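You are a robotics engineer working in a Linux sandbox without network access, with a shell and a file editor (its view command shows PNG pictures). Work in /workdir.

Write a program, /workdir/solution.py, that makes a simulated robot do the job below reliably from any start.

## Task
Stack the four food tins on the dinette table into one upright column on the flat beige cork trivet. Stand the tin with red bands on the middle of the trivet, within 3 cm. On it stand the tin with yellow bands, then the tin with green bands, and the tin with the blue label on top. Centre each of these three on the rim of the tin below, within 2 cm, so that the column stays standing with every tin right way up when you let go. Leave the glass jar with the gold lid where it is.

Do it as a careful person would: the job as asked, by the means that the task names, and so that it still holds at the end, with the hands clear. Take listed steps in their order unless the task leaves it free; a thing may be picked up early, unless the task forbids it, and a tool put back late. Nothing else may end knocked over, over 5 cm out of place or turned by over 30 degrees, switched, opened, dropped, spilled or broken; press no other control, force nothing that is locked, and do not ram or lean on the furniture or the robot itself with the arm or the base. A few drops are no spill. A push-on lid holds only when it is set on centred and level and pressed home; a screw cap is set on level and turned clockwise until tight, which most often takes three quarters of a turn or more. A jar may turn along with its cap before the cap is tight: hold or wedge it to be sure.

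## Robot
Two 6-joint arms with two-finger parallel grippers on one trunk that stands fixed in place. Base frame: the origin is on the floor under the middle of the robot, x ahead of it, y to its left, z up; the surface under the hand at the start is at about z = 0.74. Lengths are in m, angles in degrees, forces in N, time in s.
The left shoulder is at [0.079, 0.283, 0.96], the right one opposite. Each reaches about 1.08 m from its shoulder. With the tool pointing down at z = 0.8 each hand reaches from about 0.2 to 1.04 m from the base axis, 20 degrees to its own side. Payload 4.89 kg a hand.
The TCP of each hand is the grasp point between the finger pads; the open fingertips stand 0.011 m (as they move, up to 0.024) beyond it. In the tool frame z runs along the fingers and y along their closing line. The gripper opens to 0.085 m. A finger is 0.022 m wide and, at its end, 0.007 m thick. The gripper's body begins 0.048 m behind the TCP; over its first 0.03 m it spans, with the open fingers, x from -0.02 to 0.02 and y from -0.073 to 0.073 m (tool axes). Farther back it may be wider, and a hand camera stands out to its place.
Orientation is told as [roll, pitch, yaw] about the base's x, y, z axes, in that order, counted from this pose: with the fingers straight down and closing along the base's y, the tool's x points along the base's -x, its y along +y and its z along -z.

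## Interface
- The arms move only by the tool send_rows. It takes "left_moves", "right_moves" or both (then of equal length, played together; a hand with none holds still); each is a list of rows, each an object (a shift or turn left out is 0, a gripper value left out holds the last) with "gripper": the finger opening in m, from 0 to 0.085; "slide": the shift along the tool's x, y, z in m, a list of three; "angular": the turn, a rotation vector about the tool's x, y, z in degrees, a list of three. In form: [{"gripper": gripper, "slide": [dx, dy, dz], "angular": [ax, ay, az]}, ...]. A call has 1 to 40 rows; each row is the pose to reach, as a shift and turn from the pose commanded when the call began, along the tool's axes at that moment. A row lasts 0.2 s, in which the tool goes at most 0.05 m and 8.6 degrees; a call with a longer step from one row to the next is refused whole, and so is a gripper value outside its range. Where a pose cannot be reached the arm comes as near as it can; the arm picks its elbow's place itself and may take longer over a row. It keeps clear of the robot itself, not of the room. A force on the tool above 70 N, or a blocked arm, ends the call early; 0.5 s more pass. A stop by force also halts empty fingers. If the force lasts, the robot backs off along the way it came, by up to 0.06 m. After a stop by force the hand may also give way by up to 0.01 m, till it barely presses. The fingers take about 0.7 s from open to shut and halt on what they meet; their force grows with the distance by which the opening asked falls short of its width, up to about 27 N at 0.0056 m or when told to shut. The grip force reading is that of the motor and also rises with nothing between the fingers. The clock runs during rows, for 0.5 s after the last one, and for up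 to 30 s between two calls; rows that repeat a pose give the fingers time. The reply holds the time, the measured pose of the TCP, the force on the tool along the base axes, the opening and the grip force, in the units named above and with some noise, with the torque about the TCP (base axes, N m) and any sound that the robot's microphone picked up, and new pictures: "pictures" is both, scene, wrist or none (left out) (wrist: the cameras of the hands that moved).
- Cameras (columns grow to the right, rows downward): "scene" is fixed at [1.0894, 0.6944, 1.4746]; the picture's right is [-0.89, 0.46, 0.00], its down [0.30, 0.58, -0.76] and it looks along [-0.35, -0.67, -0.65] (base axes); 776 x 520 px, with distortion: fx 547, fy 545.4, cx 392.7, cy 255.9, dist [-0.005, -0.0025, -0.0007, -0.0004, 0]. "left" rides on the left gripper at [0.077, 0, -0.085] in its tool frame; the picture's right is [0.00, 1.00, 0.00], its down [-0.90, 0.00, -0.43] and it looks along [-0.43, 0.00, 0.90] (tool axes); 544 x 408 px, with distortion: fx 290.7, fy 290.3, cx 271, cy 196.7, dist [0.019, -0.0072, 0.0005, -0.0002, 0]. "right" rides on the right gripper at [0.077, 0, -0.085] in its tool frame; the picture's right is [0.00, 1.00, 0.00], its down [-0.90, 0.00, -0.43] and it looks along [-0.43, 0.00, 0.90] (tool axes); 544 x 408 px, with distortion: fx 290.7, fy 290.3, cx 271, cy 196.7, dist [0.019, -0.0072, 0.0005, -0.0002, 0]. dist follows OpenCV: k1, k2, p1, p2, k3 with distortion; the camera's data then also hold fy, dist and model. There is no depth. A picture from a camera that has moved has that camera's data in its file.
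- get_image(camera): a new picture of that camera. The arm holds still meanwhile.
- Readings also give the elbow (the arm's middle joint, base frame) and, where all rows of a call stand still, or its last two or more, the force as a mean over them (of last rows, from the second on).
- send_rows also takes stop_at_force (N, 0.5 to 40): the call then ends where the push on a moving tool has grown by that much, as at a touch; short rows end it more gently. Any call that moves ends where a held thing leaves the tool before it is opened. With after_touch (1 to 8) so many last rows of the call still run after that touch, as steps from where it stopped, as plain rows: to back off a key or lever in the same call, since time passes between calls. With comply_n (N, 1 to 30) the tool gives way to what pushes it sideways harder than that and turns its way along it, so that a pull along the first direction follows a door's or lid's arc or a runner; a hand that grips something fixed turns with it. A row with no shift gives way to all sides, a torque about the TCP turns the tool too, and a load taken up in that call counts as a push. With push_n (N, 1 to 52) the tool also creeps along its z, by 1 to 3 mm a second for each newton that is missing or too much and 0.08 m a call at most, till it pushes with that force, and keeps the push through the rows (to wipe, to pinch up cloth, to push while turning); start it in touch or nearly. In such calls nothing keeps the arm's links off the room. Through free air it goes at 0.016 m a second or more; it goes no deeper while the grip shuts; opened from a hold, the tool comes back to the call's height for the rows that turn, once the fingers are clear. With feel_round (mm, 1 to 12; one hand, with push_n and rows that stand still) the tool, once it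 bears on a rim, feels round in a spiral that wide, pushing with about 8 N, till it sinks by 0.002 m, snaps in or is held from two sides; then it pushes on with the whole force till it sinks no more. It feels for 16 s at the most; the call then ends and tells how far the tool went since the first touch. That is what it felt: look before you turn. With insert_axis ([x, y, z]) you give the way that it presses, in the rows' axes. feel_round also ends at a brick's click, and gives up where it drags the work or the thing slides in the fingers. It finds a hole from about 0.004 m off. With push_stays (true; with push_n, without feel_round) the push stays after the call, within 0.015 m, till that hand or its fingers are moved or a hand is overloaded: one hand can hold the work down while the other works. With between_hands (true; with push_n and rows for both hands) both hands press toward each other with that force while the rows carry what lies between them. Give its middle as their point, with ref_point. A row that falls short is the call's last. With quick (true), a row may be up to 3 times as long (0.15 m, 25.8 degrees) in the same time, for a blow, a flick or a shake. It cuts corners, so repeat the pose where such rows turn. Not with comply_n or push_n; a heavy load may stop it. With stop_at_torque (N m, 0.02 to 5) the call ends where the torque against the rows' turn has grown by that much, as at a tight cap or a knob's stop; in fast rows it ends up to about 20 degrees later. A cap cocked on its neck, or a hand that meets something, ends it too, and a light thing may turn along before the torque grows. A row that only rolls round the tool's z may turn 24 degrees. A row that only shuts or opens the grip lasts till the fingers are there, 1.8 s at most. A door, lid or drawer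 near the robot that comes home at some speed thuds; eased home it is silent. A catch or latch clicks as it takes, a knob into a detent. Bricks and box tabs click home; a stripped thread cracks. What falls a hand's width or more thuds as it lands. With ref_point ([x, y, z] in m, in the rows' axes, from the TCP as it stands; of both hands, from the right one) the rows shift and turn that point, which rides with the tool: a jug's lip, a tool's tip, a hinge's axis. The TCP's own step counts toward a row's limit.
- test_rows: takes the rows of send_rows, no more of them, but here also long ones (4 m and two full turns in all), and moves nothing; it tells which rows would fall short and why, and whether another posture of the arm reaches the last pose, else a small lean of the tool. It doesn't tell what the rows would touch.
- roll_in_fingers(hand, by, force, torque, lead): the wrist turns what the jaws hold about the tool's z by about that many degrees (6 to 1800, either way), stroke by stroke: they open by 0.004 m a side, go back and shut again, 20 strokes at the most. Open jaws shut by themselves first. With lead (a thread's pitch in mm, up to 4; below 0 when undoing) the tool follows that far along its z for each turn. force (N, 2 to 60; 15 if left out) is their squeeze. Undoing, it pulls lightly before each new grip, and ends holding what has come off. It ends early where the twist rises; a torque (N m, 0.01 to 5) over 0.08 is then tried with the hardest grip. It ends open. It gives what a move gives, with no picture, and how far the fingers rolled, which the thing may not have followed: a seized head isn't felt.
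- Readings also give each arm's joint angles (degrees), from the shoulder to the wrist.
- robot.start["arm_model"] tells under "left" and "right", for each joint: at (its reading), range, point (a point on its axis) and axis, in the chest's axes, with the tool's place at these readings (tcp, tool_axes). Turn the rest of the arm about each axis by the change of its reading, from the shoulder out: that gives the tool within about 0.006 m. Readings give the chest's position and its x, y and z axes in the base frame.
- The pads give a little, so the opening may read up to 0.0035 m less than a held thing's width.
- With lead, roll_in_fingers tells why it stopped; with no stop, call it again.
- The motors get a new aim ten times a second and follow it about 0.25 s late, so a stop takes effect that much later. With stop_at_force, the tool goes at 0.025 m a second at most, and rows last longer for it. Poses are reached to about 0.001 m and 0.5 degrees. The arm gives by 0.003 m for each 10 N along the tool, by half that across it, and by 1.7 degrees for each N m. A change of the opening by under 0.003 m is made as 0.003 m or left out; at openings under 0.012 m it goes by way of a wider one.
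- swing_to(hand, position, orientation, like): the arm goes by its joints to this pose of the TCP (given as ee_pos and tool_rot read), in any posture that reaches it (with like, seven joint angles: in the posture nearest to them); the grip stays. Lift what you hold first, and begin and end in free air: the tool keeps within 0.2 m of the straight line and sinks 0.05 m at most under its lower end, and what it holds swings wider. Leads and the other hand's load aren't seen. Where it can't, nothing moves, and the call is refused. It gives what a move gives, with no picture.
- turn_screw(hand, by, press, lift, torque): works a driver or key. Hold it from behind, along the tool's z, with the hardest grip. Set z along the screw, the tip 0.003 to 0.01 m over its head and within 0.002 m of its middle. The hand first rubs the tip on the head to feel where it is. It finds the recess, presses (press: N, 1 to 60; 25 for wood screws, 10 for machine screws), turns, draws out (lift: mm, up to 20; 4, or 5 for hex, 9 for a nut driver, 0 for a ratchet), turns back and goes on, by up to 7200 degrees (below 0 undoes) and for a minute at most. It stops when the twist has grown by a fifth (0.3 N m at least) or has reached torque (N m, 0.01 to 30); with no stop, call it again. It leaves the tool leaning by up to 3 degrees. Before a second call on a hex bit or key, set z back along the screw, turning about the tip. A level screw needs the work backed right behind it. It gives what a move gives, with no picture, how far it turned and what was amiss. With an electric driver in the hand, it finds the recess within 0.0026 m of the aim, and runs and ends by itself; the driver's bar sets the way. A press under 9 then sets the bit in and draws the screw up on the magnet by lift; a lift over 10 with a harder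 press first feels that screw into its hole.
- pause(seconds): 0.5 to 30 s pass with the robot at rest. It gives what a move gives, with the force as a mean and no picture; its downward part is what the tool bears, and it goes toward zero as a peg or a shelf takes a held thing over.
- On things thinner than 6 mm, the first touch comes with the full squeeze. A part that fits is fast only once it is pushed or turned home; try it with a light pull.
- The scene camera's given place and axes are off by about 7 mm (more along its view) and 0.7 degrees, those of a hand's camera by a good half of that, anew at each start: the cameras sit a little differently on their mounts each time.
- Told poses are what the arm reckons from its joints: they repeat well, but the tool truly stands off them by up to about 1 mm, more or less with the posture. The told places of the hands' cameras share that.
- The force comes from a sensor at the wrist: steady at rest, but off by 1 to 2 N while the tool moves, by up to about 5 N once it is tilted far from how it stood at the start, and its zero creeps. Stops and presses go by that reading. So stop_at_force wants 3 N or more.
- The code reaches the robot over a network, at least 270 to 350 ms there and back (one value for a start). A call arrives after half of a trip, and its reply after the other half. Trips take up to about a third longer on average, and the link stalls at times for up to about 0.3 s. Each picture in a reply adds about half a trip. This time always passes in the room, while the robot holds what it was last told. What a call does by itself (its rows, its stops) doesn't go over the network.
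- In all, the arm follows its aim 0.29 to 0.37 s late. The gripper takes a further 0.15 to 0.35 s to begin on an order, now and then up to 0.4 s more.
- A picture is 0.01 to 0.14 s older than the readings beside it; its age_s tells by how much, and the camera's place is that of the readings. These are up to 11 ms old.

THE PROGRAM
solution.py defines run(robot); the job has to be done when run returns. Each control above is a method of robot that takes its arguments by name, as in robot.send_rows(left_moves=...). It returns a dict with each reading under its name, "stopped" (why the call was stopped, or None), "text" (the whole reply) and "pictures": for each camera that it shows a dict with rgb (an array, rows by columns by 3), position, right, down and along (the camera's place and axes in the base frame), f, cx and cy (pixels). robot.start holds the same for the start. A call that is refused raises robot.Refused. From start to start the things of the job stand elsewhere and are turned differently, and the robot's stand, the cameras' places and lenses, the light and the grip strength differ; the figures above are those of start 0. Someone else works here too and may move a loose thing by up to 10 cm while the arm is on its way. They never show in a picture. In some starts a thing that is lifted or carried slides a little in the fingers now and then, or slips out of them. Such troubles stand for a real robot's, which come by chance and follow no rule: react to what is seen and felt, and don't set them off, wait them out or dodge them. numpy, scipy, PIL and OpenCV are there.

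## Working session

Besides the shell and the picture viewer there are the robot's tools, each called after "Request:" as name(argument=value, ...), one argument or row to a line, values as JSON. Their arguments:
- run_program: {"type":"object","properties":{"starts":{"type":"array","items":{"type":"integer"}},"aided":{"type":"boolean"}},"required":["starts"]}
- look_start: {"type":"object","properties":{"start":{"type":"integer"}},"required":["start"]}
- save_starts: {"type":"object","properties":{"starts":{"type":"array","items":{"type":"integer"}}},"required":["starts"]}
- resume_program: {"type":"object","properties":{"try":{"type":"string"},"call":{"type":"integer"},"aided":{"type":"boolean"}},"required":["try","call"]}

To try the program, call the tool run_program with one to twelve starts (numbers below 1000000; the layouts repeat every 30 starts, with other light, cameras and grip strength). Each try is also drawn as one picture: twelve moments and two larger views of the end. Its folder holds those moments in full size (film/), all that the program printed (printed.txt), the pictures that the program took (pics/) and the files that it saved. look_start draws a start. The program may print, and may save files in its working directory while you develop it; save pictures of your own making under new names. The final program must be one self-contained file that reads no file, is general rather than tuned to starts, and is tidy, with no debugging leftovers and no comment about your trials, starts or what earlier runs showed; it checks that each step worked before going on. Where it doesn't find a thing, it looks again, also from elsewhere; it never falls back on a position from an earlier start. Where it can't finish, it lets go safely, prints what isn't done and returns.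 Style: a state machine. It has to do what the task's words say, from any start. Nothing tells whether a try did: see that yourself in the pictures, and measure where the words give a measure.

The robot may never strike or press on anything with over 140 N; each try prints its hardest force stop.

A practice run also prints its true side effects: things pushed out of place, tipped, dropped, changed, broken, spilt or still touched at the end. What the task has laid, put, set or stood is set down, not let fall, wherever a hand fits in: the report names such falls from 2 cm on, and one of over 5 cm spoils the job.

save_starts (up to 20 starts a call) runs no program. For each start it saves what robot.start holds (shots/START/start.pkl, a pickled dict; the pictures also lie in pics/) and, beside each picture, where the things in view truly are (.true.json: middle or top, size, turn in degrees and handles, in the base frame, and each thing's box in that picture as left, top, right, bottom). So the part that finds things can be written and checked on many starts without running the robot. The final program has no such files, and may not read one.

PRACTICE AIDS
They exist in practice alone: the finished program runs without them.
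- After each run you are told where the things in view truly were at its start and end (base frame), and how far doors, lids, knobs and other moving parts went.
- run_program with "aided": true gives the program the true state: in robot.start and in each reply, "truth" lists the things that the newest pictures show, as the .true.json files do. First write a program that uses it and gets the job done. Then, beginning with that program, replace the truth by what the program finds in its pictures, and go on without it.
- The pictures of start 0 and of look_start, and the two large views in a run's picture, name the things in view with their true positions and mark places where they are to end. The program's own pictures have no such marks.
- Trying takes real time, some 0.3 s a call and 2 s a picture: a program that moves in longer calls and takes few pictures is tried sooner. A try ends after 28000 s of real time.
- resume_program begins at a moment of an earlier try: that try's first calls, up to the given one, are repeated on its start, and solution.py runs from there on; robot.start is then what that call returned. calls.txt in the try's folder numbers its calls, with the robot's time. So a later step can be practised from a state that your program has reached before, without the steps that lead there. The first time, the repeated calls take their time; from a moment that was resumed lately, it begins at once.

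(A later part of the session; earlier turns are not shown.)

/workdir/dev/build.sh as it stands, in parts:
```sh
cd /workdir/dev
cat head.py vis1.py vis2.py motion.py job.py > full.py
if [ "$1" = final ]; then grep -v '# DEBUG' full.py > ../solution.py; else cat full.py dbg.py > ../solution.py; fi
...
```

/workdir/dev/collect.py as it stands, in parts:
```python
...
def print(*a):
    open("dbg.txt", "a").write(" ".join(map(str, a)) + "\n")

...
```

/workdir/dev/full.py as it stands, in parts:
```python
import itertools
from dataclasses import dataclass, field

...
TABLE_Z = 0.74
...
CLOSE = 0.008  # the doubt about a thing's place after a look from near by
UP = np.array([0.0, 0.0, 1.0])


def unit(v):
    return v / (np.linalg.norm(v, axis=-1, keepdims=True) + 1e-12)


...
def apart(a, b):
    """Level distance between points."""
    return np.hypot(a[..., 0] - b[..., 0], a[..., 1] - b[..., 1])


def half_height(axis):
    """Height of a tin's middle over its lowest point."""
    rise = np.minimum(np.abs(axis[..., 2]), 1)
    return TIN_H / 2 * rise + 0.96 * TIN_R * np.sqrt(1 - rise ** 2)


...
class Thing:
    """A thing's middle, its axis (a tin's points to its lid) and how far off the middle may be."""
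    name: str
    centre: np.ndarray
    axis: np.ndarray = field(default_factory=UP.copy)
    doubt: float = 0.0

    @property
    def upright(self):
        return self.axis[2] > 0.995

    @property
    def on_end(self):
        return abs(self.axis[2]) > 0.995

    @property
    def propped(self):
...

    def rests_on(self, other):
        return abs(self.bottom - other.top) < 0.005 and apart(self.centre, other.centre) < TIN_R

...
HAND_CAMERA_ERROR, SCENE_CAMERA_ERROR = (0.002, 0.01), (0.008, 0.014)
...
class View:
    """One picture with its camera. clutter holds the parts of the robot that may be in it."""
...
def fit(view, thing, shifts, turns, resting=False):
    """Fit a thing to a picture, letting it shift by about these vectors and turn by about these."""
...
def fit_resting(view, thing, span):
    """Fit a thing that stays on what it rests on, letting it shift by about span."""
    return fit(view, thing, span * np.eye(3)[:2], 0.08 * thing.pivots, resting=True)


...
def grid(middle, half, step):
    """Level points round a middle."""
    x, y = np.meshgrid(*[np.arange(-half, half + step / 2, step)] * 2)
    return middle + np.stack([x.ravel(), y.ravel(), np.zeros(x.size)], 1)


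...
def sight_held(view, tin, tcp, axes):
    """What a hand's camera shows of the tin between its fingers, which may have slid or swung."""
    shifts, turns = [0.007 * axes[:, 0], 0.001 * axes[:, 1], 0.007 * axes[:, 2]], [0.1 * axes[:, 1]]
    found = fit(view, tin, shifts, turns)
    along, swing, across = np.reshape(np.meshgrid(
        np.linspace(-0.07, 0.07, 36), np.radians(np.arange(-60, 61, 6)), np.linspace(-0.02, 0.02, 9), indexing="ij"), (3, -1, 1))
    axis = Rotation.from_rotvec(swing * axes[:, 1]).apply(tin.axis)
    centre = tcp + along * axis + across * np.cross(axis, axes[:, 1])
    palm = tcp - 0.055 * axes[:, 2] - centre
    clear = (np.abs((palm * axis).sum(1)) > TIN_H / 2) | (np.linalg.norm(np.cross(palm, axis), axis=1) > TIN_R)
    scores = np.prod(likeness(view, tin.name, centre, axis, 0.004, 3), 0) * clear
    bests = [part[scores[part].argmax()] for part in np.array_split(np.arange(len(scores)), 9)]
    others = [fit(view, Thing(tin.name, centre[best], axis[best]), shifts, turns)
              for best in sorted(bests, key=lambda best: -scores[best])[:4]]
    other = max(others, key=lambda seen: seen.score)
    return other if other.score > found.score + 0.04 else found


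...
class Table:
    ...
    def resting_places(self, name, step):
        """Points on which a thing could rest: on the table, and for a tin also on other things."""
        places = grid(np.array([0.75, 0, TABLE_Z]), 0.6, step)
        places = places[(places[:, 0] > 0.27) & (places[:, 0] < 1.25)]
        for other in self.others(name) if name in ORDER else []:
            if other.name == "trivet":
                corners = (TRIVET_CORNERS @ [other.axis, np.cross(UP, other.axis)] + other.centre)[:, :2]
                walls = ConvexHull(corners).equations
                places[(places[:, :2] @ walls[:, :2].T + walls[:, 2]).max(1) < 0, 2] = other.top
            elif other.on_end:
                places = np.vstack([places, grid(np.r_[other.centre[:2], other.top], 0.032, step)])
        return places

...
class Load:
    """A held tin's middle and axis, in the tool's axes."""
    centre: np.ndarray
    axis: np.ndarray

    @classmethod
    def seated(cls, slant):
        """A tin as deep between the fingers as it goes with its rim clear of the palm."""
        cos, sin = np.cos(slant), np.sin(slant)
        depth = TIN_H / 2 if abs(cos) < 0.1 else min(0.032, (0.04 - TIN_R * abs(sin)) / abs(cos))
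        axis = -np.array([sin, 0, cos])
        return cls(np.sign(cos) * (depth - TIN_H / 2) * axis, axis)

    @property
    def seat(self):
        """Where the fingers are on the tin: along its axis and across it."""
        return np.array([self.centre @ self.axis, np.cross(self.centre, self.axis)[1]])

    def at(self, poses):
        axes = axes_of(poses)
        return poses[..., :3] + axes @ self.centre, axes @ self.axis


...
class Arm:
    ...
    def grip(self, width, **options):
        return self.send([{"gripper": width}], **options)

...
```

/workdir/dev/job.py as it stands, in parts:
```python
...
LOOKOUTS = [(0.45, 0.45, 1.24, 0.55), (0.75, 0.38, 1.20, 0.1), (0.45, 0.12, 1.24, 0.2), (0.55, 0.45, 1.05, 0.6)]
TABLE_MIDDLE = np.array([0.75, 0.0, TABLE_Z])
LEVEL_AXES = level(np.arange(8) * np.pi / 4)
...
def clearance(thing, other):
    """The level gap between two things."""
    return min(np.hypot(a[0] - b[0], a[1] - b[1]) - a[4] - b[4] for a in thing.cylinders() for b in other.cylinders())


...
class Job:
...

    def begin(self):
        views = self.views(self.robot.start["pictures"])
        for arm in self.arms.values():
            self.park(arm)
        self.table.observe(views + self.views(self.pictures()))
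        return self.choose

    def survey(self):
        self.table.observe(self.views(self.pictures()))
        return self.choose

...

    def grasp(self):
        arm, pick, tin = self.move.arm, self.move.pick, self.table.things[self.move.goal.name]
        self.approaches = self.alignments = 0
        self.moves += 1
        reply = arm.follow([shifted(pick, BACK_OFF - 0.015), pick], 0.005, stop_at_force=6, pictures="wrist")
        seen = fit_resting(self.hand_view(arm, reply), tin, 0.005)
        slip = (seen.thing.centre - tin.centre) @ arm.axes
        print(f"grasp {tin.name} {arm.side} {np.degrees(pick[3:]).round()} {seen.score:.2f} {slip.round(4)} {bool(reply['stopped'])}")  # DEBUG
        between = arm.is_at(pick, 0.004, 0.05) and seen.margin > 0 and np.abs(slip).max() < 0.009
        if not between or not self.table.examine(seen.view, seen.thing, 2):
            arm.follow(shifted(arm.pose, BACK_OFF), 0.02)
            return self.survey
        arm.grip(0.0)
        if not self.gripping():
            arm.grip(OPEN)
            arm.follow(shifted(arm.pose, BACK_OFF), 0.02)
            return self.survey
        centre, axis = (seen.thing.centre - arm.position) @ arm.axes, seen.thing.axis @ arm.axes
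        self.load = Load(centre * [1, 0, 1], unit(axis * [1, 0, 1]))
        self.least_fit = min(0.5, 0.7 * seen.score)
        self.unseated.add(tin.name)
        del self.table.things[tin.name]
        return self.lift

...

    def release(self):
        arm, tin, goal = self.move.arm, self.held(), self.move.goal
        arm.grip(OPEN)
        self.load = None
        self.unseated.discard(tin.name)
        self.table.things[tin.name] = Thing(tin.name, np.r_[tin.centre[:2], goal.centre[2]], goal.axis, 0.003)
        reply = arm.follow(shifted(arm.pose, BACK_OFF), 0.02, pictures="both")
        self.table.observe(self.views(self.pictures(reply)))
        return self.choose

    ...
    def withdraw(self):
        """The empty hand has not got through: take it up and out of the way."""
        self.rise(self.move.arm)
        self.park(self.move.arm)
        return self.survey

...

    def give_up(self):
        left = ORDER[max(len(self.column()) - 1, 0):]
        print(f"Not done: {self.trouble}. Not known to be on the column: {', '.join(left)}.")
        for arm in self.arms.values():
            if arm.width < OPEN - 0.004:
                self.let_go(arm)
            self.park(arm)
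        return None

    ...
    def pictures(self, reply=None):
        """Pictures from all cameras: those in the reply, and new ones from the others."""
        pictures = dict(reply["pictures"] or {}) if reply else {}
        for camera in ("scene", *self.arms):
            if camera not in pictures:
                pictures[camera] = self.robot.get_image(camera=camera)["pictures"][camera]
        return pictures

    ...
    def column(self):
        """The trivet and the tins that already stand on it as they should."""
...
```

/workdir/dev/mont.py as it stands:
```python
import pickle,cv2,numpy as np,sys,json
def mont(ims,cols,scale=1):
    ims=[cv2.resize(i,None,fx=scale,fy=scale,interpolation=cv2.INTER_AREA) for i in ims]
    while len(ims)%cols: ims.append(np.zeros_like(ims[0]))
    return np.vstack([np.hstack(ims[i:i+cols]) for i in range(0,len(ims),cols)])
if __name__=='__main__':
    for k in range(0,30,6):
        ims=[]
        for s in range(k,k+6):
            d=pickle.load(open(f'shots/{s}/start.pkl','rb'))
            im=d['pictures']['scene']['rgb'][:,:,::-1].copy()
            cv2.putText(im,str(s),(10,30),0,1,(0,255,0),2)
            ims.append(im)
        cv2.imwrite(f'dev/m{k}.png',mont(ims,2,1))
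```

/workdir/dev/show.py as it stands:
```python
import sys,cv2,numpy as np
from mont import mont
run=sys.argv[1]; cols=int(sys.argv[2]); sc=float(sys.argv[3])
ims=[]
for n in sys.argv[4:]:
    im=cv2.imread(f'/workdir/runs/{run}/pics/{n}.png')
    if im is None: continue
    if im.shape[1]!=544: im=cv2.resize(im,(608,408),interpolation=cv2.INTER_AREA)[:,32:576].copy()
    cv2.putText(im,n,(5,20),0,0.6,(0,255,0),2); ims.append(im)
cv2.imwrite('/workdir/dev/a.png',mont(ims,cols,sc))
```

View /workdir/dev/a.png

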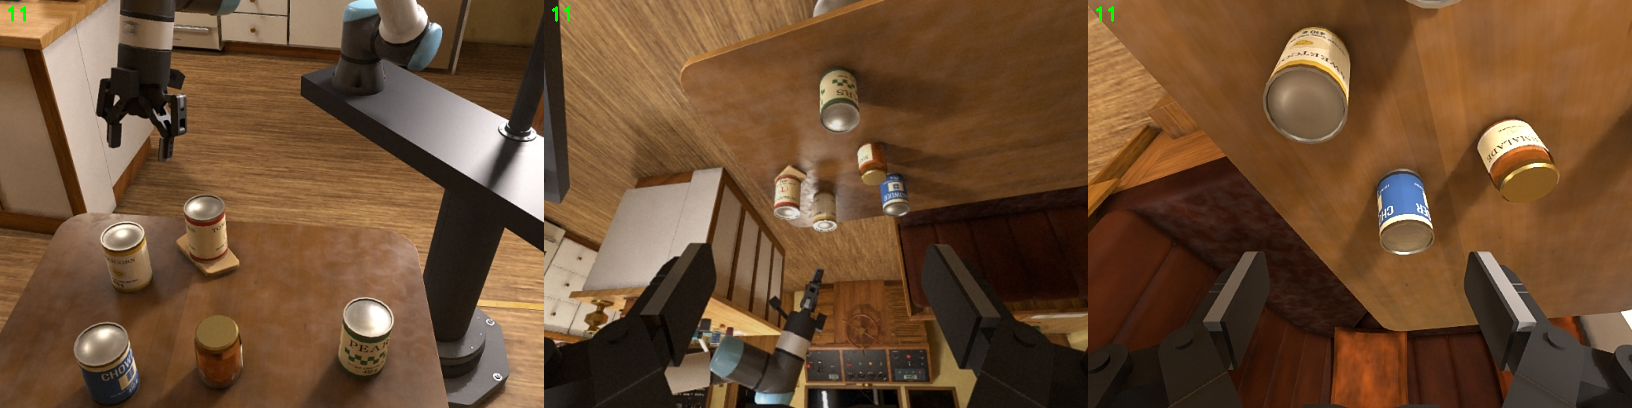

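```bash
cd /workdir/dev; python3 - <<'E'
def sub(f,a,b,n=1):
    s=open(f).read(); assert s.count(a)==n,(f,a,s.count(a)); open(f,'w').write(s.replace(a,b))
sub('head.py','''    def rests_on(self, other):''','''    def settled(self):
        """A tin that nearly stands or nearly lies flat, made to do so exactly."""
        axis = unit(self.axis * (UP if self.on_end else 1 - UP))
        return Thing(self.name, np.r_[self.centre[:2], self.bottom + half_height(axis)], axis, self.doubt)

    def rests_on(self, other):''')
sub('vis2.py','''    return fit(view, thing, span * np.eye(3)[:2], 0.08 * thing.pivots, resting=True)
''','''    seen = fit(view, thing, span * np.eye(3)[:2], 0.08 * thing.pivots, resting=True)
    return fit_resting(view, seen.thing.settled(), span) if thing.propped and not seen.thing.propped else seen
''')
E
sh build.sh; python3 prop.py 015_start103 yellow 11 | tail -4; python3 prop.py 013_start95 red 3 | tail -1; grep -v '# DEBUG' full.py > /tmp/f.py; awk 'length>120{print FILENAME":"FNR": "length": "$0}' /tmp/f.py; python3 -m pyflakes /tmp/f.py; python3 - <<'E'
import re,ast
s=open('/tmp/f.py').read()
t=ast.parse(s)
names=[n.name for n in ast.walk(t) if isinstance(n,(ast.FunctionDef,ast.ClassDef))]+[x.id for n in t.body if isinstance(n,ast.Assign) for tg in n.targets for x in ast.walk(tg) if isinstance(x,ast.Name)]
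print([n for n in names if len(re.findall(r'\b'+n+r'\b',s))<2])
E
```

```text
1318 ../solution.py
   0.55 ['ye=875,-130,795~24 0.70', 'ye=872,-125,795~18 0.57', 'ye=873,-129,795~4 0.57']
   0.48 ['ye=876,-131,795~25 0.71', 'ye=872,-126,795~18 0.57', 'ye=873,-129,795~4 0.57']
   0.39 ['ye=876,-127,795[ 0.  0. -1.]~24 0.63', 'ye=868,-120,795[ 0.  0. -1.]~18 0.47', 'ye=870,-129,795[ 0.  0. -1.]~5 0.51']
 -> ye=873,-129,795~4 {'red': np.float64(2.0), 'yellow': np.float64(0.2)} 13.7
 -> re=593,42,803[-0.22  0.16  0.96]~12 {'red': np.float64(0.2)} 12.1
/tmp/f.py:454: 129:         np.linspace(-0.07, 0.07, 36), np.radians(np.arange(-60, 61, 6)), np.linspace(-0.02, 0.02, 9), indexing="ij"), (3, -1, 1))
/tmp/f.py:1003: 124:         if abs(tin.bottom - goal.bottom) < 0.007 and apart(tin.centre, goal.centre) < 0.008 and tin.axis @ goal.axis > 0.99:
/tmp/f.py:1039: 123:         offsets = (f"{tin.name} {1000 * apart(tin.centre, below.centre):.0f} mm" for below, tin in zip(column, column[1:]))
/tmp/f.py:1072: 123:         return View(picture, arm.position + arm.axes @ arm.camera[0], arm.axes @ arm.camera[1], HAND_CAMERA_ERROR, clutter)
/tmp/f.py:1095: 124:         load = Load((seen.thing.centre - arm.position) @ arm.axes * [1, 0, 1], unit(seen.thing.axis @ arm.axes * [1, 0, 1]))
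/tmp/f.py:1185: 124:         in_the_way = [tin for tin in loose if tin is not loose[0] and tin.top > goal.bottom and clearance(tin, goal) < 0.005
[]
python3.13: No module named pyflakes
```

```bash
cd /workdir/dev; python3 - <<'E'
def sub(f,a,b,n=1):
    s=open(f).read(); assert s.count(a)==n,(f,a,s.count(a)); open(f,'w').write(s.replace(a,b))
sub('head.py','import itertools\n','''"""Stack four food tins on the cork trivet: red, yellow, green and blue, from the bottom up.

Job is a state machine. Its main round is

    choose -> approach -> survey -> choose -> grasp -> lift -> carry -> lower -> release -> choose

and each state checks its own result by picture, grip width or touch. A tin that slips leads to
recover, a thing that is not found to search, a hand that does not get through to withdraw. The
run ends in finish, or in give_up, which lets go and tells what is not done.

Table finds the things by fitting their shapes and colours to the pictures. Arm plans grips and
paths that keep clear of them.
"""
import itertools
''')
sub('vis2.py','''    along, swing, across = np.reshape(np.meshgrid(
        np.linspace(-0.07, 0.07, 36), np.radians(np.arange(-60, 61, 6)), np.linspace(-0.02, 0.02, 9), indexing="ij"), (3, -1, 1))
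''','''    ranges = np.linspace(-0.07, 0.07, 36), np.radians(np.arange(-60, 61, 6)), np.linspace(-0.02, 0.02, 9)
    along, swing, across = np.reshape(np.meshgrid(*ranges, indexing="ij"), (3, -1, 1))
''')
sub('motion.py','''    @property
    def seat(self):''','''    @classmethod
    def in_hand(cls, tin, arm):
        """A tin as seen, but midway between the fingers, where the grip holds it."""
        return cls((tin.centre - arm.position) @ arm.axes * [1, 0, 1], unit(tin.axis @ arm.axes * [1, 0, 1]))

    @property
    def seat(self):''')
sub('job.py','''        centre, axis = (seen.thing.centre - arm.position) @ arm.axes, seen.thing.axis @ arm.axes
        self.load = Load(centre * [1, 0, 1], unit(axis * [1, 0, 1]))
''','''        self.load = Load.in_hand(seen.thing, arm)
''')
sub('job.py','''        load = Load((seen.thing.centre - arm.position) @ arm.axes * [1, 0, 1], unit(seen.thing.axis @ arm.axes * [1, 0, 1]))
''','''        load = Load.in_hand(seen.thing, arm)
''')
sub('job.py','''        if abs(tin.bottom - goal.bottom) < 0.007 and apart(tin.centre, goal.centre) < 0.008 and tin.axis @ goal.axis > 0.99:
''','''        down, centred = abs(tin.bottom - goal.bottom) < 0.007, apart(tin.centre, goal.centre) < 0.008
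        if down and centred and tin.axis @ goal.axis > 0.99:
''')
sub('job.py','''        offsets = (f"{tin.name} {1000 * apart(tin.centre, below.centre):.0f} mm" for below, tin in zip(column, column[1:]))
''','''        offsets = (f"{tin.name} {1000 * apart(tin.centre, below.centre):.0f} mm"
                   for below, tin in zip(column, column[1:]))
''')
sub('job.py','''        return View(picture, arm.position + arm.axes @ arm.camera[0], arm.axes @ arm.camera[1], HAND_CAMERA_ERROR, clutter)
''','''        place, axes = arm.camera
        return View(picture, arm.position + arm.axes @ place, arm.axes @ axes, HAND_CAMERA_ERROR, clutter)
''')
sub('job.py','''        in_the_way = [tin for tin in loose if tin is not loose[0] and tin.top > goal.bottom and clearance(tin, goal) < 0.005
                      or any(tin.bottom > other.top - 0.01 and clearance(tin, other) < 0 for other in loose)]
''','''        in_the_way = [tin for tin in loose
                      if (tin is not loose[0] and tin.top > goal.bottom and clearance(tin, goal) < 0.005)
                      or any(tin.bottom > other.top - 0.01 and clearance(tin, other) < 0 for other in loose)]
''')
sub('job.py','''    def begin(self):
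''','''    def begin(self):
        """Find all things, in pictures from where the hands start and from where they wait."""
''')
sub('job.py','''    def survey(self):
''','''    def survey(self):
        """Check all things against new pictures."""
''')
sub('job.py','''    def grasp(self):
''','''    def grasp(self):
        """Feel forward, check that the tin is between the fingers, shut them and check the grip."""
''')
sub('job.py','''    def release(self):
''','''    def release(self):
        """Open, back off, and look whether the tin has stayed."""
''')
sub('job.py','''    def give_up(self):
''','''    def give_up(self):
        """Tell what is not done, set down what is held and take the hands clear."""
''')
s=open('job.py').read().replace('TABLE_MIDDLE','WORK_MIDDLE').replace('WORK_MIDDLE = np.array([0.75, 0.0, TABLE_Z])\n',''); open('job.py','w').write(s)
sub('head.py','UP = np.array([0.0, 0.0, 1.0])\n','UP = np.array([0.0, 0.0, 1.0])\nWORK_MIDDLE = np.array([0.75, 0.0, TABLE_Z])  # of the area that is searched\n')
sub('vis2.py','grid(np.array([0.75, 0, TABLE_Z]), 0.6, step)','grid(WORK_MIDDLE, 0.6, step)')
E
sh build.sh; grep -v '# DEBUG' full.py > /tmp/f.py; awk 'length>120{print FNR": "length": "$0}' /tmp/f.py; grep -n -i 'start\b\|trial\|run ' /tmp/f.py | cut -c1-140; python3 plansim.py 20
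```

```text
1344 ../solution.py
9:run ends in finish, or in give_up, which lets go and tells what is not done.
205:def climb(score, start, spans, stages, count=120):
206:    """The parameters round start with the best score(candidates, stage), narrowing down stage by stage."""
207:    random, best = np.random.default_rng(0), np.array(start, float)
210:        trials = best + np.vstack([np.zeros(len(best)), random.normal(size=(count, len(best))) @ spread])
211:        elite = trials[np.argsort(-score(trials, stage))[:count // 12]]
223:    def turns(trials):
224:        return Rotation.from_rotvec(np.outer(trials[:, 3], CAMERA_AXES[:, 2])).as_matrix()
226:    def score(trials, blur):
227:        seen = (np.array(edges) - CAMERA_AT - trials[:, None, None, :3]) @ turns(trials)[:, None] + CAMERA_AT
404:    def place(trials):
405:        axis = Rotation.from_rotvec(trials[:, len(shifts):] @ turns).apply(thing.axis)
407:        return thing.centre + trials[:, :len(shifts)] @ shifts + np.outer(rise, UP), axis
409:    def score(trials, reach):
410:        return likeness(view, thing.name, *place(trials), reach)[0] - 0.003 * (trials ** 2).sum(1)
694:        model = robot.start["arm_model"][side]
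696:        self.base = joints[0] + robot.start["chest position"]
702:        self.camera = camera_mount(robot.start["pictures"][side])
703:        self.note(robot.start)
731:        """The same poses, with headings that run on without a jump within the last joint's range."""
913:        """Find all things, in pictures from where the hands start and from where they wait."""
914:        views = self.views(self.robot.start["pictures"])
[(2, 10), (3, 9), (6, 1)] cpu 1.7 8.5
```

Request:
run_program(
  starts=[115,116,117,118,119,120,121,122,123,124,125,126],
)

```text
start 115: the program ran to its end; ended at 207 s after 67 calls; force stops 0; side effects: none; picture: runs/016_start115/film.png
truly, at the start (base frame, m): tomatoes tin middle [0.585, 0.007, 0.795], turned -11.0 degrees; cork trivet middle [0.854, -0.163, 0.746], turned -138.0 degrees; sweetcorn tin middle [0.715, -0.225, 0.795], turned 63.0 degrees; pears tin middle [0.769, 0.161, 0.795], turned -67.0 degrees; chowder tin middle [0.979, -0.214, 0.795], turned 28.0 degrees; marmalade jar middle [0.863, 0.092, 0.79], turned -45.0 degrees
truly, at the end (base frame, m): tomatoes tin middle [0.855, -0.163, 0.807], turned -65.0 degrees; cork trivet middle [0.854, -0.163, 0.746], turned -138.0 degrees; sweetcorn tin middle [0.855, -0.163, 0.917], turned 65.0 degrees; pears tin middle [0.855, -0.164, 1.027], turned -60.0 degrees; chowder tin middle [0.855, -0.163, 1.137], turned -26.0 degrees
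Done: the four tins stand in one column on the trivet. Off centre: red 1 mm, yellow 1 mm, green 1 mm, blue 1 mm.

start 116: the program ran to its end; ended at 197 s after 67 calls; force stops 0; side effects: none; picture: runs/016_start116/film.png
truly, at the start (base frame, m): tomatoes tin middle [0.541, 0.141, 0.795], turned -133.0 degrees; cork trivet middle [0.783, -0.024, 0.746], turned 15.0 degrees; sweetcorn tin middle [0.875, -0.199, 0.795], turned 80.0 degrees; pears tin middle [0.76, 0.291, 0.795], turned -124.0 degrees; chowder tin middle [0.977, 0.081, 0.795], turned 177.0 degrees
truly, at the end (base frame, m): tomatoes tin middle [0.78, -0.022, 0.807], turned -130.0 degrees; cork trivet middle [0.783, -0.024, 0.746], turned 15.0 degrees; sweetcorn tin middle [0.781, -0.023, 0.917], turned 94.0 degrees; pears tin middle [0.782, -0.022, 1.027], turned -144.0 degrees; chowder tin middle [0.782, -0.021, 1.137], turned 157.0 degrees
Done: the four tins stand in one column on the trivet. Off centre: red 1 mm, yellow 2 mm, green 2 mm, blue 0 mm.

start 117: the program ran to its end; ended at 172 s after 61 calls; force stops 0; side effects: none; picture: runs/016_start117/film.png
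truly, at the start (base frame, m): tomatoes tin middle [0.714, -0.014, 0.795], turned 149.0 degrees; cork trivet middle [0.612, 0.102, 0.746], turned 30.0 degrees; sweetcorn tin middle [0.894, -0.059, 0.795], turned 34.0 degrees; pears tin middle [0.796, 0.242, 0.795], turned 168.0 degrees; chowder tin middle [1.069, 0.098, 0.795], turned -21.0 degrees
truly, at the end (base frame, m): tomatoes tin middle [0.611, 0.102, 0.807], turned 153.0 degrees; cork trivet middle [0.613, 0.102, 0.746], turned 30.0 degrees; sweetcorn tin middle [0.611, 0.102, 0.917], turned 33.0 degrees; pears tin middle [0.611, 0.103, 1.027], turned 151.0 degrees; chowder tin middle [0.612, 0.103, 1.137], turned -42.0 degrees
Done: the four tins stand in one column on the trivet. Off centre: red 1 mm, yellow 0 mm, green 0 mm, blue 0 mm.

start 118: the program ran to its end; ended at 165 s after 61 calls; force stops 0; side effects: none; picture: runs/016_start118/film.png
truly, at the start (base frame, m): tomatoes tin middle [0.668, -0.05, 0.795], turned 108.0 degrees; cork trivet middle [0.982, -0.08, 0.746], turned 168.0 degrees; sweetcorn tin middle [0.894, -0.216, 0.795], turned -105.0 degrees; pears tin middle [0.674, 0.118, 0.795], turned -147.0 degrees; chowder tin middle [0.906, 0.031, 0.795], turned -141.0 degrees
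truly, at the end (base frame, m): tomatoes tin middle [0.986, -0.086, 0.807], turned 70.0 degrees; cork trivet middle [0.982, -0.079, 0.746], turned 168.0 degrees; sweetcorn tin middle [0.987, -0.087, 0.917], turned -100.0 degrees; pears tin middle [0.987, -0.087, 1.027], turned -169.0 degrees; chowder tin middle [0.988, -0.087, 1.137], turned -149.0 degrees
Done: the four tins stand in one column on the trivet. Off centre: red 9 mm, yellow 1 mm, green 0 mm, blue 1 mm.

start 119: the program ran to its end; ended at 174 s after 63 calls; force stops 0; side effects: none; picture: runs/016_start119/film.png
truly, at the start (base frame, m): tomatoes tin middle [0.581, 0.214, 0.795], turned -104.0 degrees; cork trivet middle [0.771, 0.18, 0.746], turned 54.0 degrees; sweetcorn tin middle [0.91, -0.033, 0.795], turned 38.0 degrees; pears tin middle [0.735, 0.318, 0.795], turned -146.0 degrees; chowder tin middle [0.954, 0.115, 0.795], turned -158.0 degrees; marmalade jar middle [0.87, 0.262, 0.79], turned -45.0 degrees
truly, at the end (base frame, m): tomatoes tin middle [0.765, 0.18, 0.807], turned -114.0 degrees; cork trivet middle [0.771, 0.18, 0.746], turned 54.0 degrees; sweetcorn tin middle [0.766, 0.181, 0.917], turned 54.0 degrees; pears tin middle [0.765, 0.181, 1.027], turned -147.0 degrees; chowder tin middle [0.765, 0.183, 1.137], turned -158.0 degrees
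Done: the four tins stand in one column on the trivet. Off centre: red 1 mm, yellow 2 mm, green 0 mm, blue 0 mm.

start 120: the program ran to its end; ended at 220 s after 75 calls; force stops 0; side effects: none; picture: runs/016_start120/film.png
truly, at the start (base frame, m): tomatoes tin middle [0.783, 0.132, 0.795], turned -146.0 degrees; cork trivet middle [0.879, 0.309, 0.746], turned 171.0 degrees; sweetcorn tin middle [1.0, -0.133, 0.795], turned -67.0 degrees; pears tin middle [0.701, 0.267, 0.795], turned 25.0 degrees; chowder tin middle [0.881, 0.071, 0.795], turned -112.0 degrees
truly, at the end (base frame, m): tomatoes tin middle [0.88, 0.304, 0.807], turned -150.0 degrees; cork trivet middle [0.879, 0.309, 0.746], turned 171.0 degrees; sweetcorn tin middle [0.88, 0.304, 0.917], turned -30.0 degrees; pears tin middle [0.879, 0.304, 1.027], turned 29.0 degrees; chowder tin middle [0.88, 0.303, 1.137], turned -97.0 degrees
Done: the four tins stand in one column on the trivet. Off centre: red 4 mm, yellow 0 mm, green 0 mm, blue 1 mm.

start 121: the program ran to its end; ended at 186 s after 66 calls; force stops 0; side effects: none; picture: runs/016_start121/film.png
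truly, at the start (base frame, m): tomatoes tin middle [0.561, 0.059, 0.795], turned 176.0 degrees; cork trivet middle [0.886, 0.003, 0.746], turned 133.0 degrees; sweetcorn tin middle [0.708, -0.001, 0.795], turned 53.0 degrees; pears tin middle [0.779, 0.135, 0.795], turned 141.0 degrees; chowder tin middle [0.95, 0.187, 0.795], turned -48.0 degrees
truly, at the end (base frame, m): tomatoes tin middle [0.884, -0.001, 0.807], turned 168.0 degrees; cork trivet middle [0.886, 0.003, 0.746], turned 133.0 degrees; sweetcorn tin middle [0.883, 0.0, 0.917], turned 47.0 degrees; pears tin middle [0.883, -0.001, 1.027], turned 138.0 degrees; chowder tin middle [0.884, -0.001, 1.137], turned 10.0 degrees
Done: the four tins stand in one column on the trivet. Off centre: red 1 mm, yellow 1 mm, green 1 mm, blue 0 mm.

start 122: the program ran to its end; ended at 304 s after 113 calls; force stops 0; side effects: none; picture: runs/016_start122/film.png
truly, at the start (base frame, m): tomatoes tin middle [0.465, 0.062, 0.795], turned 97.0 degrees; cork trivet middle [0.734, -0.007, 0.746], turned 136.0 degrees; sweetcorn tin middle [0.743, -0.19, 0.795], turned -114.0 degrees; pears tin middle [0.588, 0.163, 0.795], turned -91.0 degrees; chowder tin middle [0.882, 0.013, 0.795], turned -1.0 degrees; marmalade jar middle [0.785, 0.085, 0.79], turned -45.0 degrees
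truly, at the end (base frame, m): tomatoes tin middle [0.779, -0.009, 0.807], turned 94.0 degrees; cork trivet middle [0.781, -0.005, 0.746], turned 123.0 degrees; sweetcorn tin middle [0.778, -0.01, 0.917], turned -106.0 degrees; pears tin middle [0.776, -0.011, 1.027], turned -114.0 degrees; chowder tin middle [0.776, -0.013, 1.137], turned 26.0 degrees
lost 0.0048 stopped in row 7 (right hand): the held thing left the tool; the commanded pose is now the measured one
Done: the four tins stand in one column on the trivet. Off centre: red 1 mm, yellow 2 mm, green 1 mm, blue 1 mm.

start 123: the program ran to its end; ended at 195 s after 63 calls; force stops 0; side effects: none; picture: runs/016_start123/film.png
truly, at the start (base frame, m): tomatoes tin middle [0.524, 0.158, 0.795], turned -8.0 degrees; cork trivet middle [0.801, -0.022, 0.746], turned 12.0 degrees; sweetcorn tin middle [0.931, -0.091, 0.795], turned 81.0 degrees; pears tin middle [0.738, 0.38, 0.795], turned -80.0 degrees; chowder tin middle [1.033, 0.039, 0.795], turned -38.0 degrees
truly, at the end (base frame, m): tomatoes tin middle [0.8, -0.022, 0.807], turned -10.0 degrees; cork trivet middle [0.801, -0.022, 0.746], turned 12.0 degrees; sweetcorn tin middle [0.802, -0.021, 0.917], turned 89.0 degrees; pears tin middle [0.802, -0.021, 1.027], turned -106.0 degrees; chowder tin middle [0.803, -0.021, 1.137], turned -48.0 degrees
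Done: the four tins stand in one column on the trivet. Off centre: red 3 mm, yellow 2 mm, green 0 mm, blue 1 mm.

start 124: the program ran to its end; ended at 250 s after 89 calls; force stops 0; side effects: none; picture: runs/016_start124/film.png
truly, at the start (base frame, m): tomatoes tin middle [0.731, 0.115, 0.795], turned -31.0 degrees; cork trivet middle [0.807, -0.148, 0.746], turned -36.0 degrees; sweetcorn tin middle [0.861, 0.041, 0.795], turned -167.0 degrees; pears tin middle [0.752, 0.351, 0.795], turned -83.0 degrees; chowder tin middle [0.992, -0.013, 0.795], turned 160.0 degrees
truly, at the end (base frame, m): tomatoes tin middle [0.806, -0.148, 0.807], turned -43.0 degrees; cork trivet middle [0.807, -0.148, 0.746], turned -36.0 degrees; sweetcorn tin middle [0.806, -0.149, 0.917], turned 177.0 degrees; pears tin middle [0.807, -0.149, 1.027], turned -96.0 degrees; chowder tin middle [0.807, -0.149, 1.137], turned 144.0 degrees
lost 0.0086 stopped in row 5 (left hand): the held thing left the tool; the commanded pose is now the measured one
lost 0.0295 stopped in row 6 (left hand): the held thing left the tool; the commanded pose is now the measured one
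Done: the four tins stand in one column on the trivet. Off centre: red 3 mm, yellow 1 mm, green 1 mm, blue 1 mm.

start 125: the program ran to its end; ended at 233 s after 82 calls; force stops 0; side effects: none; picture: runs/016_start125/film.png
truly, at the start (base frame, m): tomatoes tin middle [0.549, 0.176, 0.795], turned 19.0 degrees; cork trivet middle [0.628, -0.004, 0.746], turned 66.0 degrees; sweetcorn tin middle [0.89, -0.162, 0.795], turned -33.0 degrees; pears tin middle [0.735, 0.118, 0.795], turned 121.0 degrees; chowder tin middle [1.021, -0.004, 0.795], turned 158.0 degrees; marmalade jar middle [0.83, 0.231, 0.79], turned -45.0 degrees
truly, at the end (base frame, m): tomatoes tin middle [0.627, -0.005, 0.807], turned 9.0 degrees; cork trivet middle [0.628, -0.004, 0.746], turned 66.0 degrees; sweetcorn tin middle [0.627, -0.005, 0.917], turned -16.0 degrees; pears tin middle [0.627, -0.006, 1.027], turned 108.0 degrees; chowder tin middle [0.627, -0.003, 1.137], turned 176.0 degrees
Done: the four tins stand in one column on the trivet. Off centre: red 3 mm, yellow 3 mm, green 1 mm, blue 1 mm.

start 126: the program ran to its end; ended at 174 s after 62 calls; force stops 0; side effects: none; picture: runs/016_start126/film.png
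truly, at the start (base frame, m): tomatoes tin middle [0.636, 0.266, 0.795], turned 30.0 degrees; cork trivet middle [0.661, 0.046, 0.746], turned 167.0 degrees; sweetcorn tin middle [0.735, -0.158, 0.795], turned 88.0 degrees; pears tin middle [0.766, 0.333, 0.795], turned 120.0 degrees; chowder tin middle [0.951, 0.009, 0.795], turned 99.0 degrees
truly, at the end (base frame, m): tomatoes tin middle [0.662, 0.043, 0.807], turned 12.0 degrees; cork trivet middle [0.661, 0.046, 0.746], turned 167.0 degrees; sweetcorn tin middle [0.662, 0.044, 0.917], turned 97.0 degrees; pears tin middle [0.661, 0.045, 1.027], turned 96.0 degrees; chowder tin middle [0.662, 0.048, 1.137], turned 110.0 degrees
Done: the four tins stand in one column on the trivet. Off centre: red 2 mm, yellow 1 mm, green 1 mm, blue 1 mm.
```

```bash
cd /workdir/runs; grep -v '^\[\(approach\|lift\|carry\)' 016_start122/dbg.txt | sed 's/stopped in row.*//' | cut -c1-190 | head -48; cat 016_start122/printed.txt | tail -5
```

```text
  obs1 re=463,61,795~6/6 ye=739,-193,795~7/7 gr=584,160,795~8/8 bl=875,7,795~13/13 ja=781,90,790~12/12 tr=725,-13,746~7/7 
[begin 17.8s] 
[choose 0.0s] red right [50. 20.  0.] -> trivet
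  obs2 re=463,60,795~4/4 ye=739,-193,795~7/17 gr=584,160,795~8/8 bl=875,7,795~13/17 ja=781,90,790~12/12 tr=725,-13,746~7/10 
[choose 0.1s] red right [50. 20.  0.] -> trivet
grasp red right [50. 20.  0.] 0.79 [-0.0012  0.0009  0.0004] False
   held 0.80 [12.9 -0.  30.5] 0.6 w 0.0727 t 44.8
[recover 0.0s] 
  obs3 re=464,60,795~4/4 ye=739,-193,795~7/17 gr=586,160,795~7/7 bl=875,7,795~13/16 ja=781,90,790~12/12 tr=725,-13,746~7/9 {'red': 0.2}
[choose 0.0s] red right [50. 20.  0.] -> trivet
  obs4 re=464,61,795~4/4 ye=739,-193,795~7/17 gr=586,160,795~7/8 bl=875,7,795~13/17 ja=781,90,790~12/12 tr=725,-13,746~7/10 {'red': 0.7}
[choose 0.1s] red right [50. 20.  0.] -> trivet
grasp red right [50. 20.  0.] 0.82 [-0.0009  0.0006  0.0003] False
   held 0.84 [ 0.6  0.  -0.4] 1.0 w 0.0727 t 75.0
   held 0.38 [ 13.6  -0.  -23.2] 39.3 w 0.0739 t 79.3
[recover 0.0s] 
  obs5 re=685,1,795~4/4 ye=739,-193,795~7/7 gr=586,160,795~7/8 bl=878,10,795~7/7 ja=784,84,790~6/6 TRIVET? {'red': 0.2}
[choose 0.0s] red right [50. 20.  0.] -> trivet
[search 0.3s] 
  obs6 re=685,1,795~4/12 ye=739,-193,795~7/10 gr=586,160,795~7/8 bl=878,10,795~7/15 ja=784,84,790~6/12 TRIVET? {'red': 0.2}
[choose 0.0s] red right [50. 20.  0.] -> trivet
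[search 0.2s] 
  obs7 re=685,1,795~4/12 ye=739,-193,795~7/10 gr=586,160,795~7/8 bl=878,10,795~7/15 ja=784,84,790~6/12 tr=774,-26,746~16/16 {'red': 0.2}
[choose 0.1s] red right [34. 20.  0.] -> trivet
  obs8 re=686,1,795~4/4 ye=739,-193,795~7/21 gr=586,160,795~7/8 bl=878,10,795~7/12 ja=784,84,790~6/12 tr=778,-10,746~8/8 {'red': 0.6}
[choose 0.1s] red right [34. 20.  0.] -> trivet
grasp red right [34. 20.  0.] 0.80 [-0.0013  0.0007  0.0005] False
   held 0.82 [ 0.7  0.  -1.2] 0.8 w 0.0725 t 138.9
   held 0.84 [ 0.6  0.  -1. ] 0.7 w 0.0725 t 142.4
  obs9 tr=778,-10,746~5/5 {'red': 2.0}
   held 0.84 [ 0.5  0.  -0.2] 1.0 w 0.0725 t 147.6
lower red dz -0.0000 gap -0.0001 off 0.0007 tilt 0.2 True
  obs10 re=778,-11,807~4/4 ye=739,-193,795~7/17 gr=586,160,795~7/8 bl=878,10,795~7/8 ja=784,84,790~6/8 tr=778,-10,746~5/5 {'red': 2.0}
[choose 0.1s] yellow right [19. 20.  0.] -> red
  obs11 re=778,-11,807~4/10 ye=741,-191,795~4/4 gr=586,160,795~7/8 bl=878,10,795~7/17 ja=784,84,790~6/12 tr=778,-10,746~5/9 {'red': 2.0}
[choose 0.1s] yellow right [19. 20.  0.] -> red
grasp yellow right [19. 20.  0.] 0.82 [-0.0012  0.0001  0.0004] False
   held 0.85 [ 0.7 -0.  -0.8] 0.6 w 0.0737 t 169.9
   held 0.83 [ 1.4  0.  -0.5] 0.7 w 0.0727 t 174.2
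  obs12 re=778,-11,807~4/4 tr=778,-10,746~5/6 {'red': 2.0}
   held 0.84 [ 1.4  0.  -0.7] 0.7 w 0.0727 t 179.4
lower yellow dz 0.0008 gap 0.0007 off 0.0004 tilt 0.2 True
  obs13 re=778,-11,807~4/5 ye=776,-12,917~4/4 gr=586,160,795~7/8 bl=878,10,795~7/17 ja=784,84,790~6/6 tr=778,-10,746~5/6 {'red': 2.0}
[choose 0.1s] green right [48. 20.  0.] -> yellow
  obs14 re=778,-11,807~4/16 ye=776,-12,917~4/15 gr=586,162,795~4/4 bl=878,10,795~7/17 ja=784,84,790~6/11 tr=778,-10,746~5/inf {'red': 2.0}
[choose 0.1s] green right [48. 20.  0.] -> yellow
grasp green right [48. 20.  0.] 0.72 [-0.0011  0.0007  0.0004] False
   held 0.79 [ 0.7  0.  -0.4] 0.9 w 0.072 t 202.2
lost 0.0048 stopped in row 7 (right hand): the held thing left the tool; the commanded pose is now the measured one
Done: the four tins stand in one column on the trivet. Off centre: red 1 mm, yellow 2 mm, green 1 mm, blue 1 mm.
```

View /workdir/runs/016_start122/film.png

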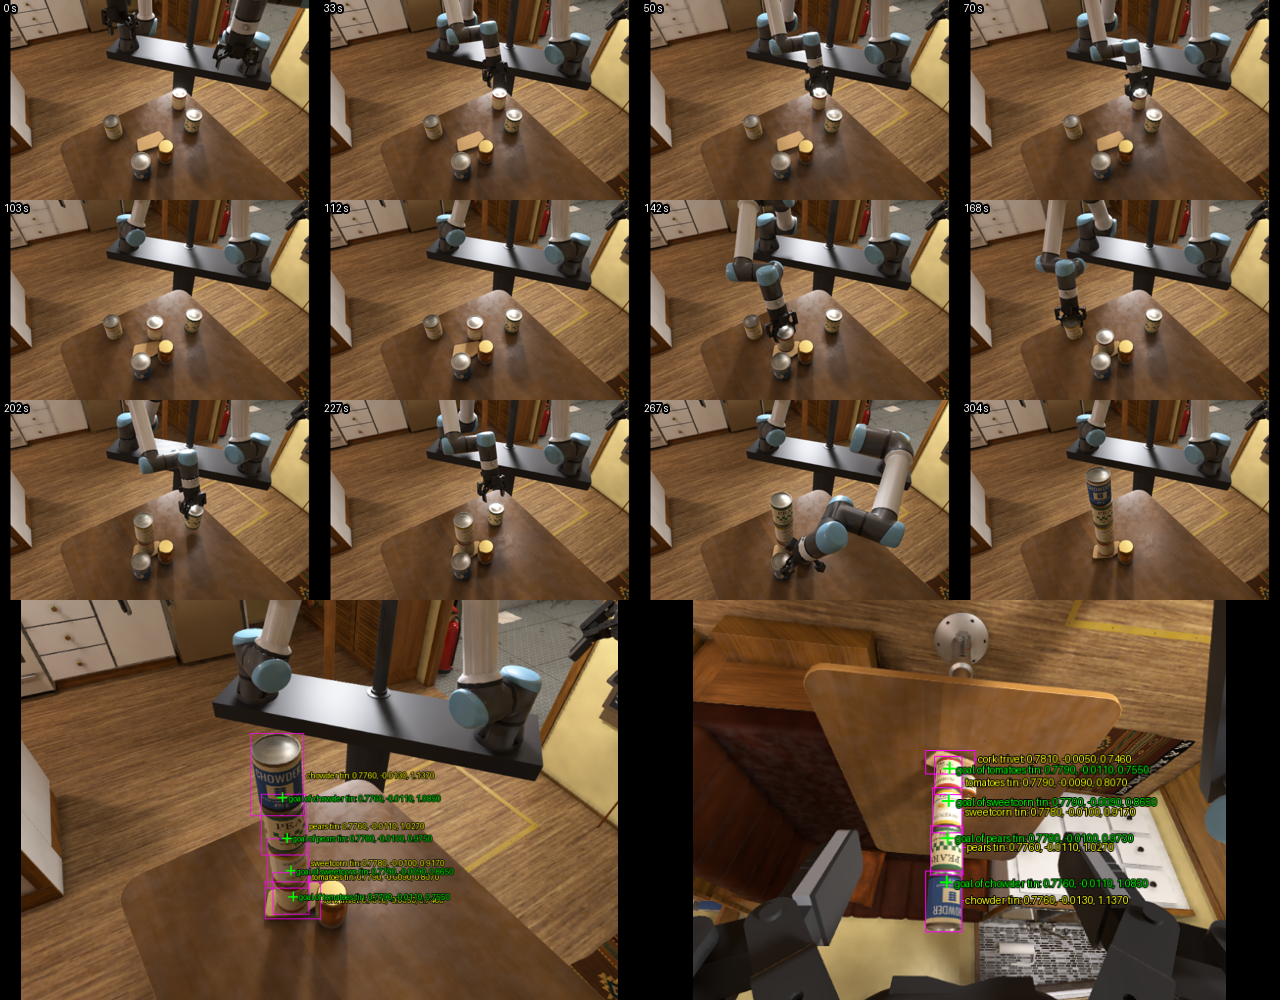

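```bash
cd /workdir/runs/016_start122; sed -n 18,34p calls.txt; ls pics | sed -n 14,40p | grep png | tr '\n' ' '; ls pics | grep png | sed -n 14,32p | tr '\n' ' '
```

```text
18 53.4 s get_image
19 53.9 s get_image
20 62.5 s send_rows
21 62.8 s get_image
22 63.4 s get_image
23 63.9 s get_image
24 70.1 s send_rows
25 72.6 s send_rows
26 75.0 s send_rows
27 79.3 s send_rows
28 81.8 s pause
29 83.2 s send_rows
30 84.8 s send_rows
31 87.3 s send_rows
32 87.7 s get_image
33 88.2 s get_image
34 88.8 s get_image
009_scene.png 010_left.png 011_right.png 012_right.png 015_right.png 022_scene.png 023_left.png 024_right.png 027_scene.png 028_left.png 029_right.png 030_right.png 033_right.png 034_right.png 024_right.png 027_scene.png 028_left.png 029_right.png 030_right.png 033_right.png 034_right.png 034_scene.png 040_scene.png 041_left.png 042_right.png 045_scene.png 046_left.png 047_right.png 050_scene.png 051_left.png 052_right.png 055_scene.png 056_left.png 
```

```bash
cd /workdir/dev; python3 show.py 016_start122 3 1.0 030_right 033_right 034_right 027_scene 034_scene 040_scene; cat ../runs/016_start122/pics/034_right.json | head -c 600; echo; cat ../runs/016_start122/pics/033_right.json | head -c 600
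```

```text
{"position": [0.6363, -0.066, 0.9223], "right": [-0.5176, 0.8556, 0.0032], "down": [0.6026, 0.3619, 0.7112], "along": [0.6074, 0.3701, -0.703], "f": 290.7, "cx": 271.0, "cy": 196.7, "fy": 290.3, "dist": [0.019, -0.0072, 0.0005, -0.0002, 0], "model": "radial", "age_s": 0.042}
{"position": [0.3986, -0.0171, 0.9088], "right": [-0.7683, 0.64, 0.0067], "down": [0.4509, 0.5337, 0.7154], "along": [0.4543, 0.5527, -0.6986], "f": 290.7, "cx": 271.0, "cy": 196.7, "fy": 290.3, "dist": [0.019, -0.0072, 0.0005, -0.0002, 0], "model": "radial", "age_s": 0.048}
```

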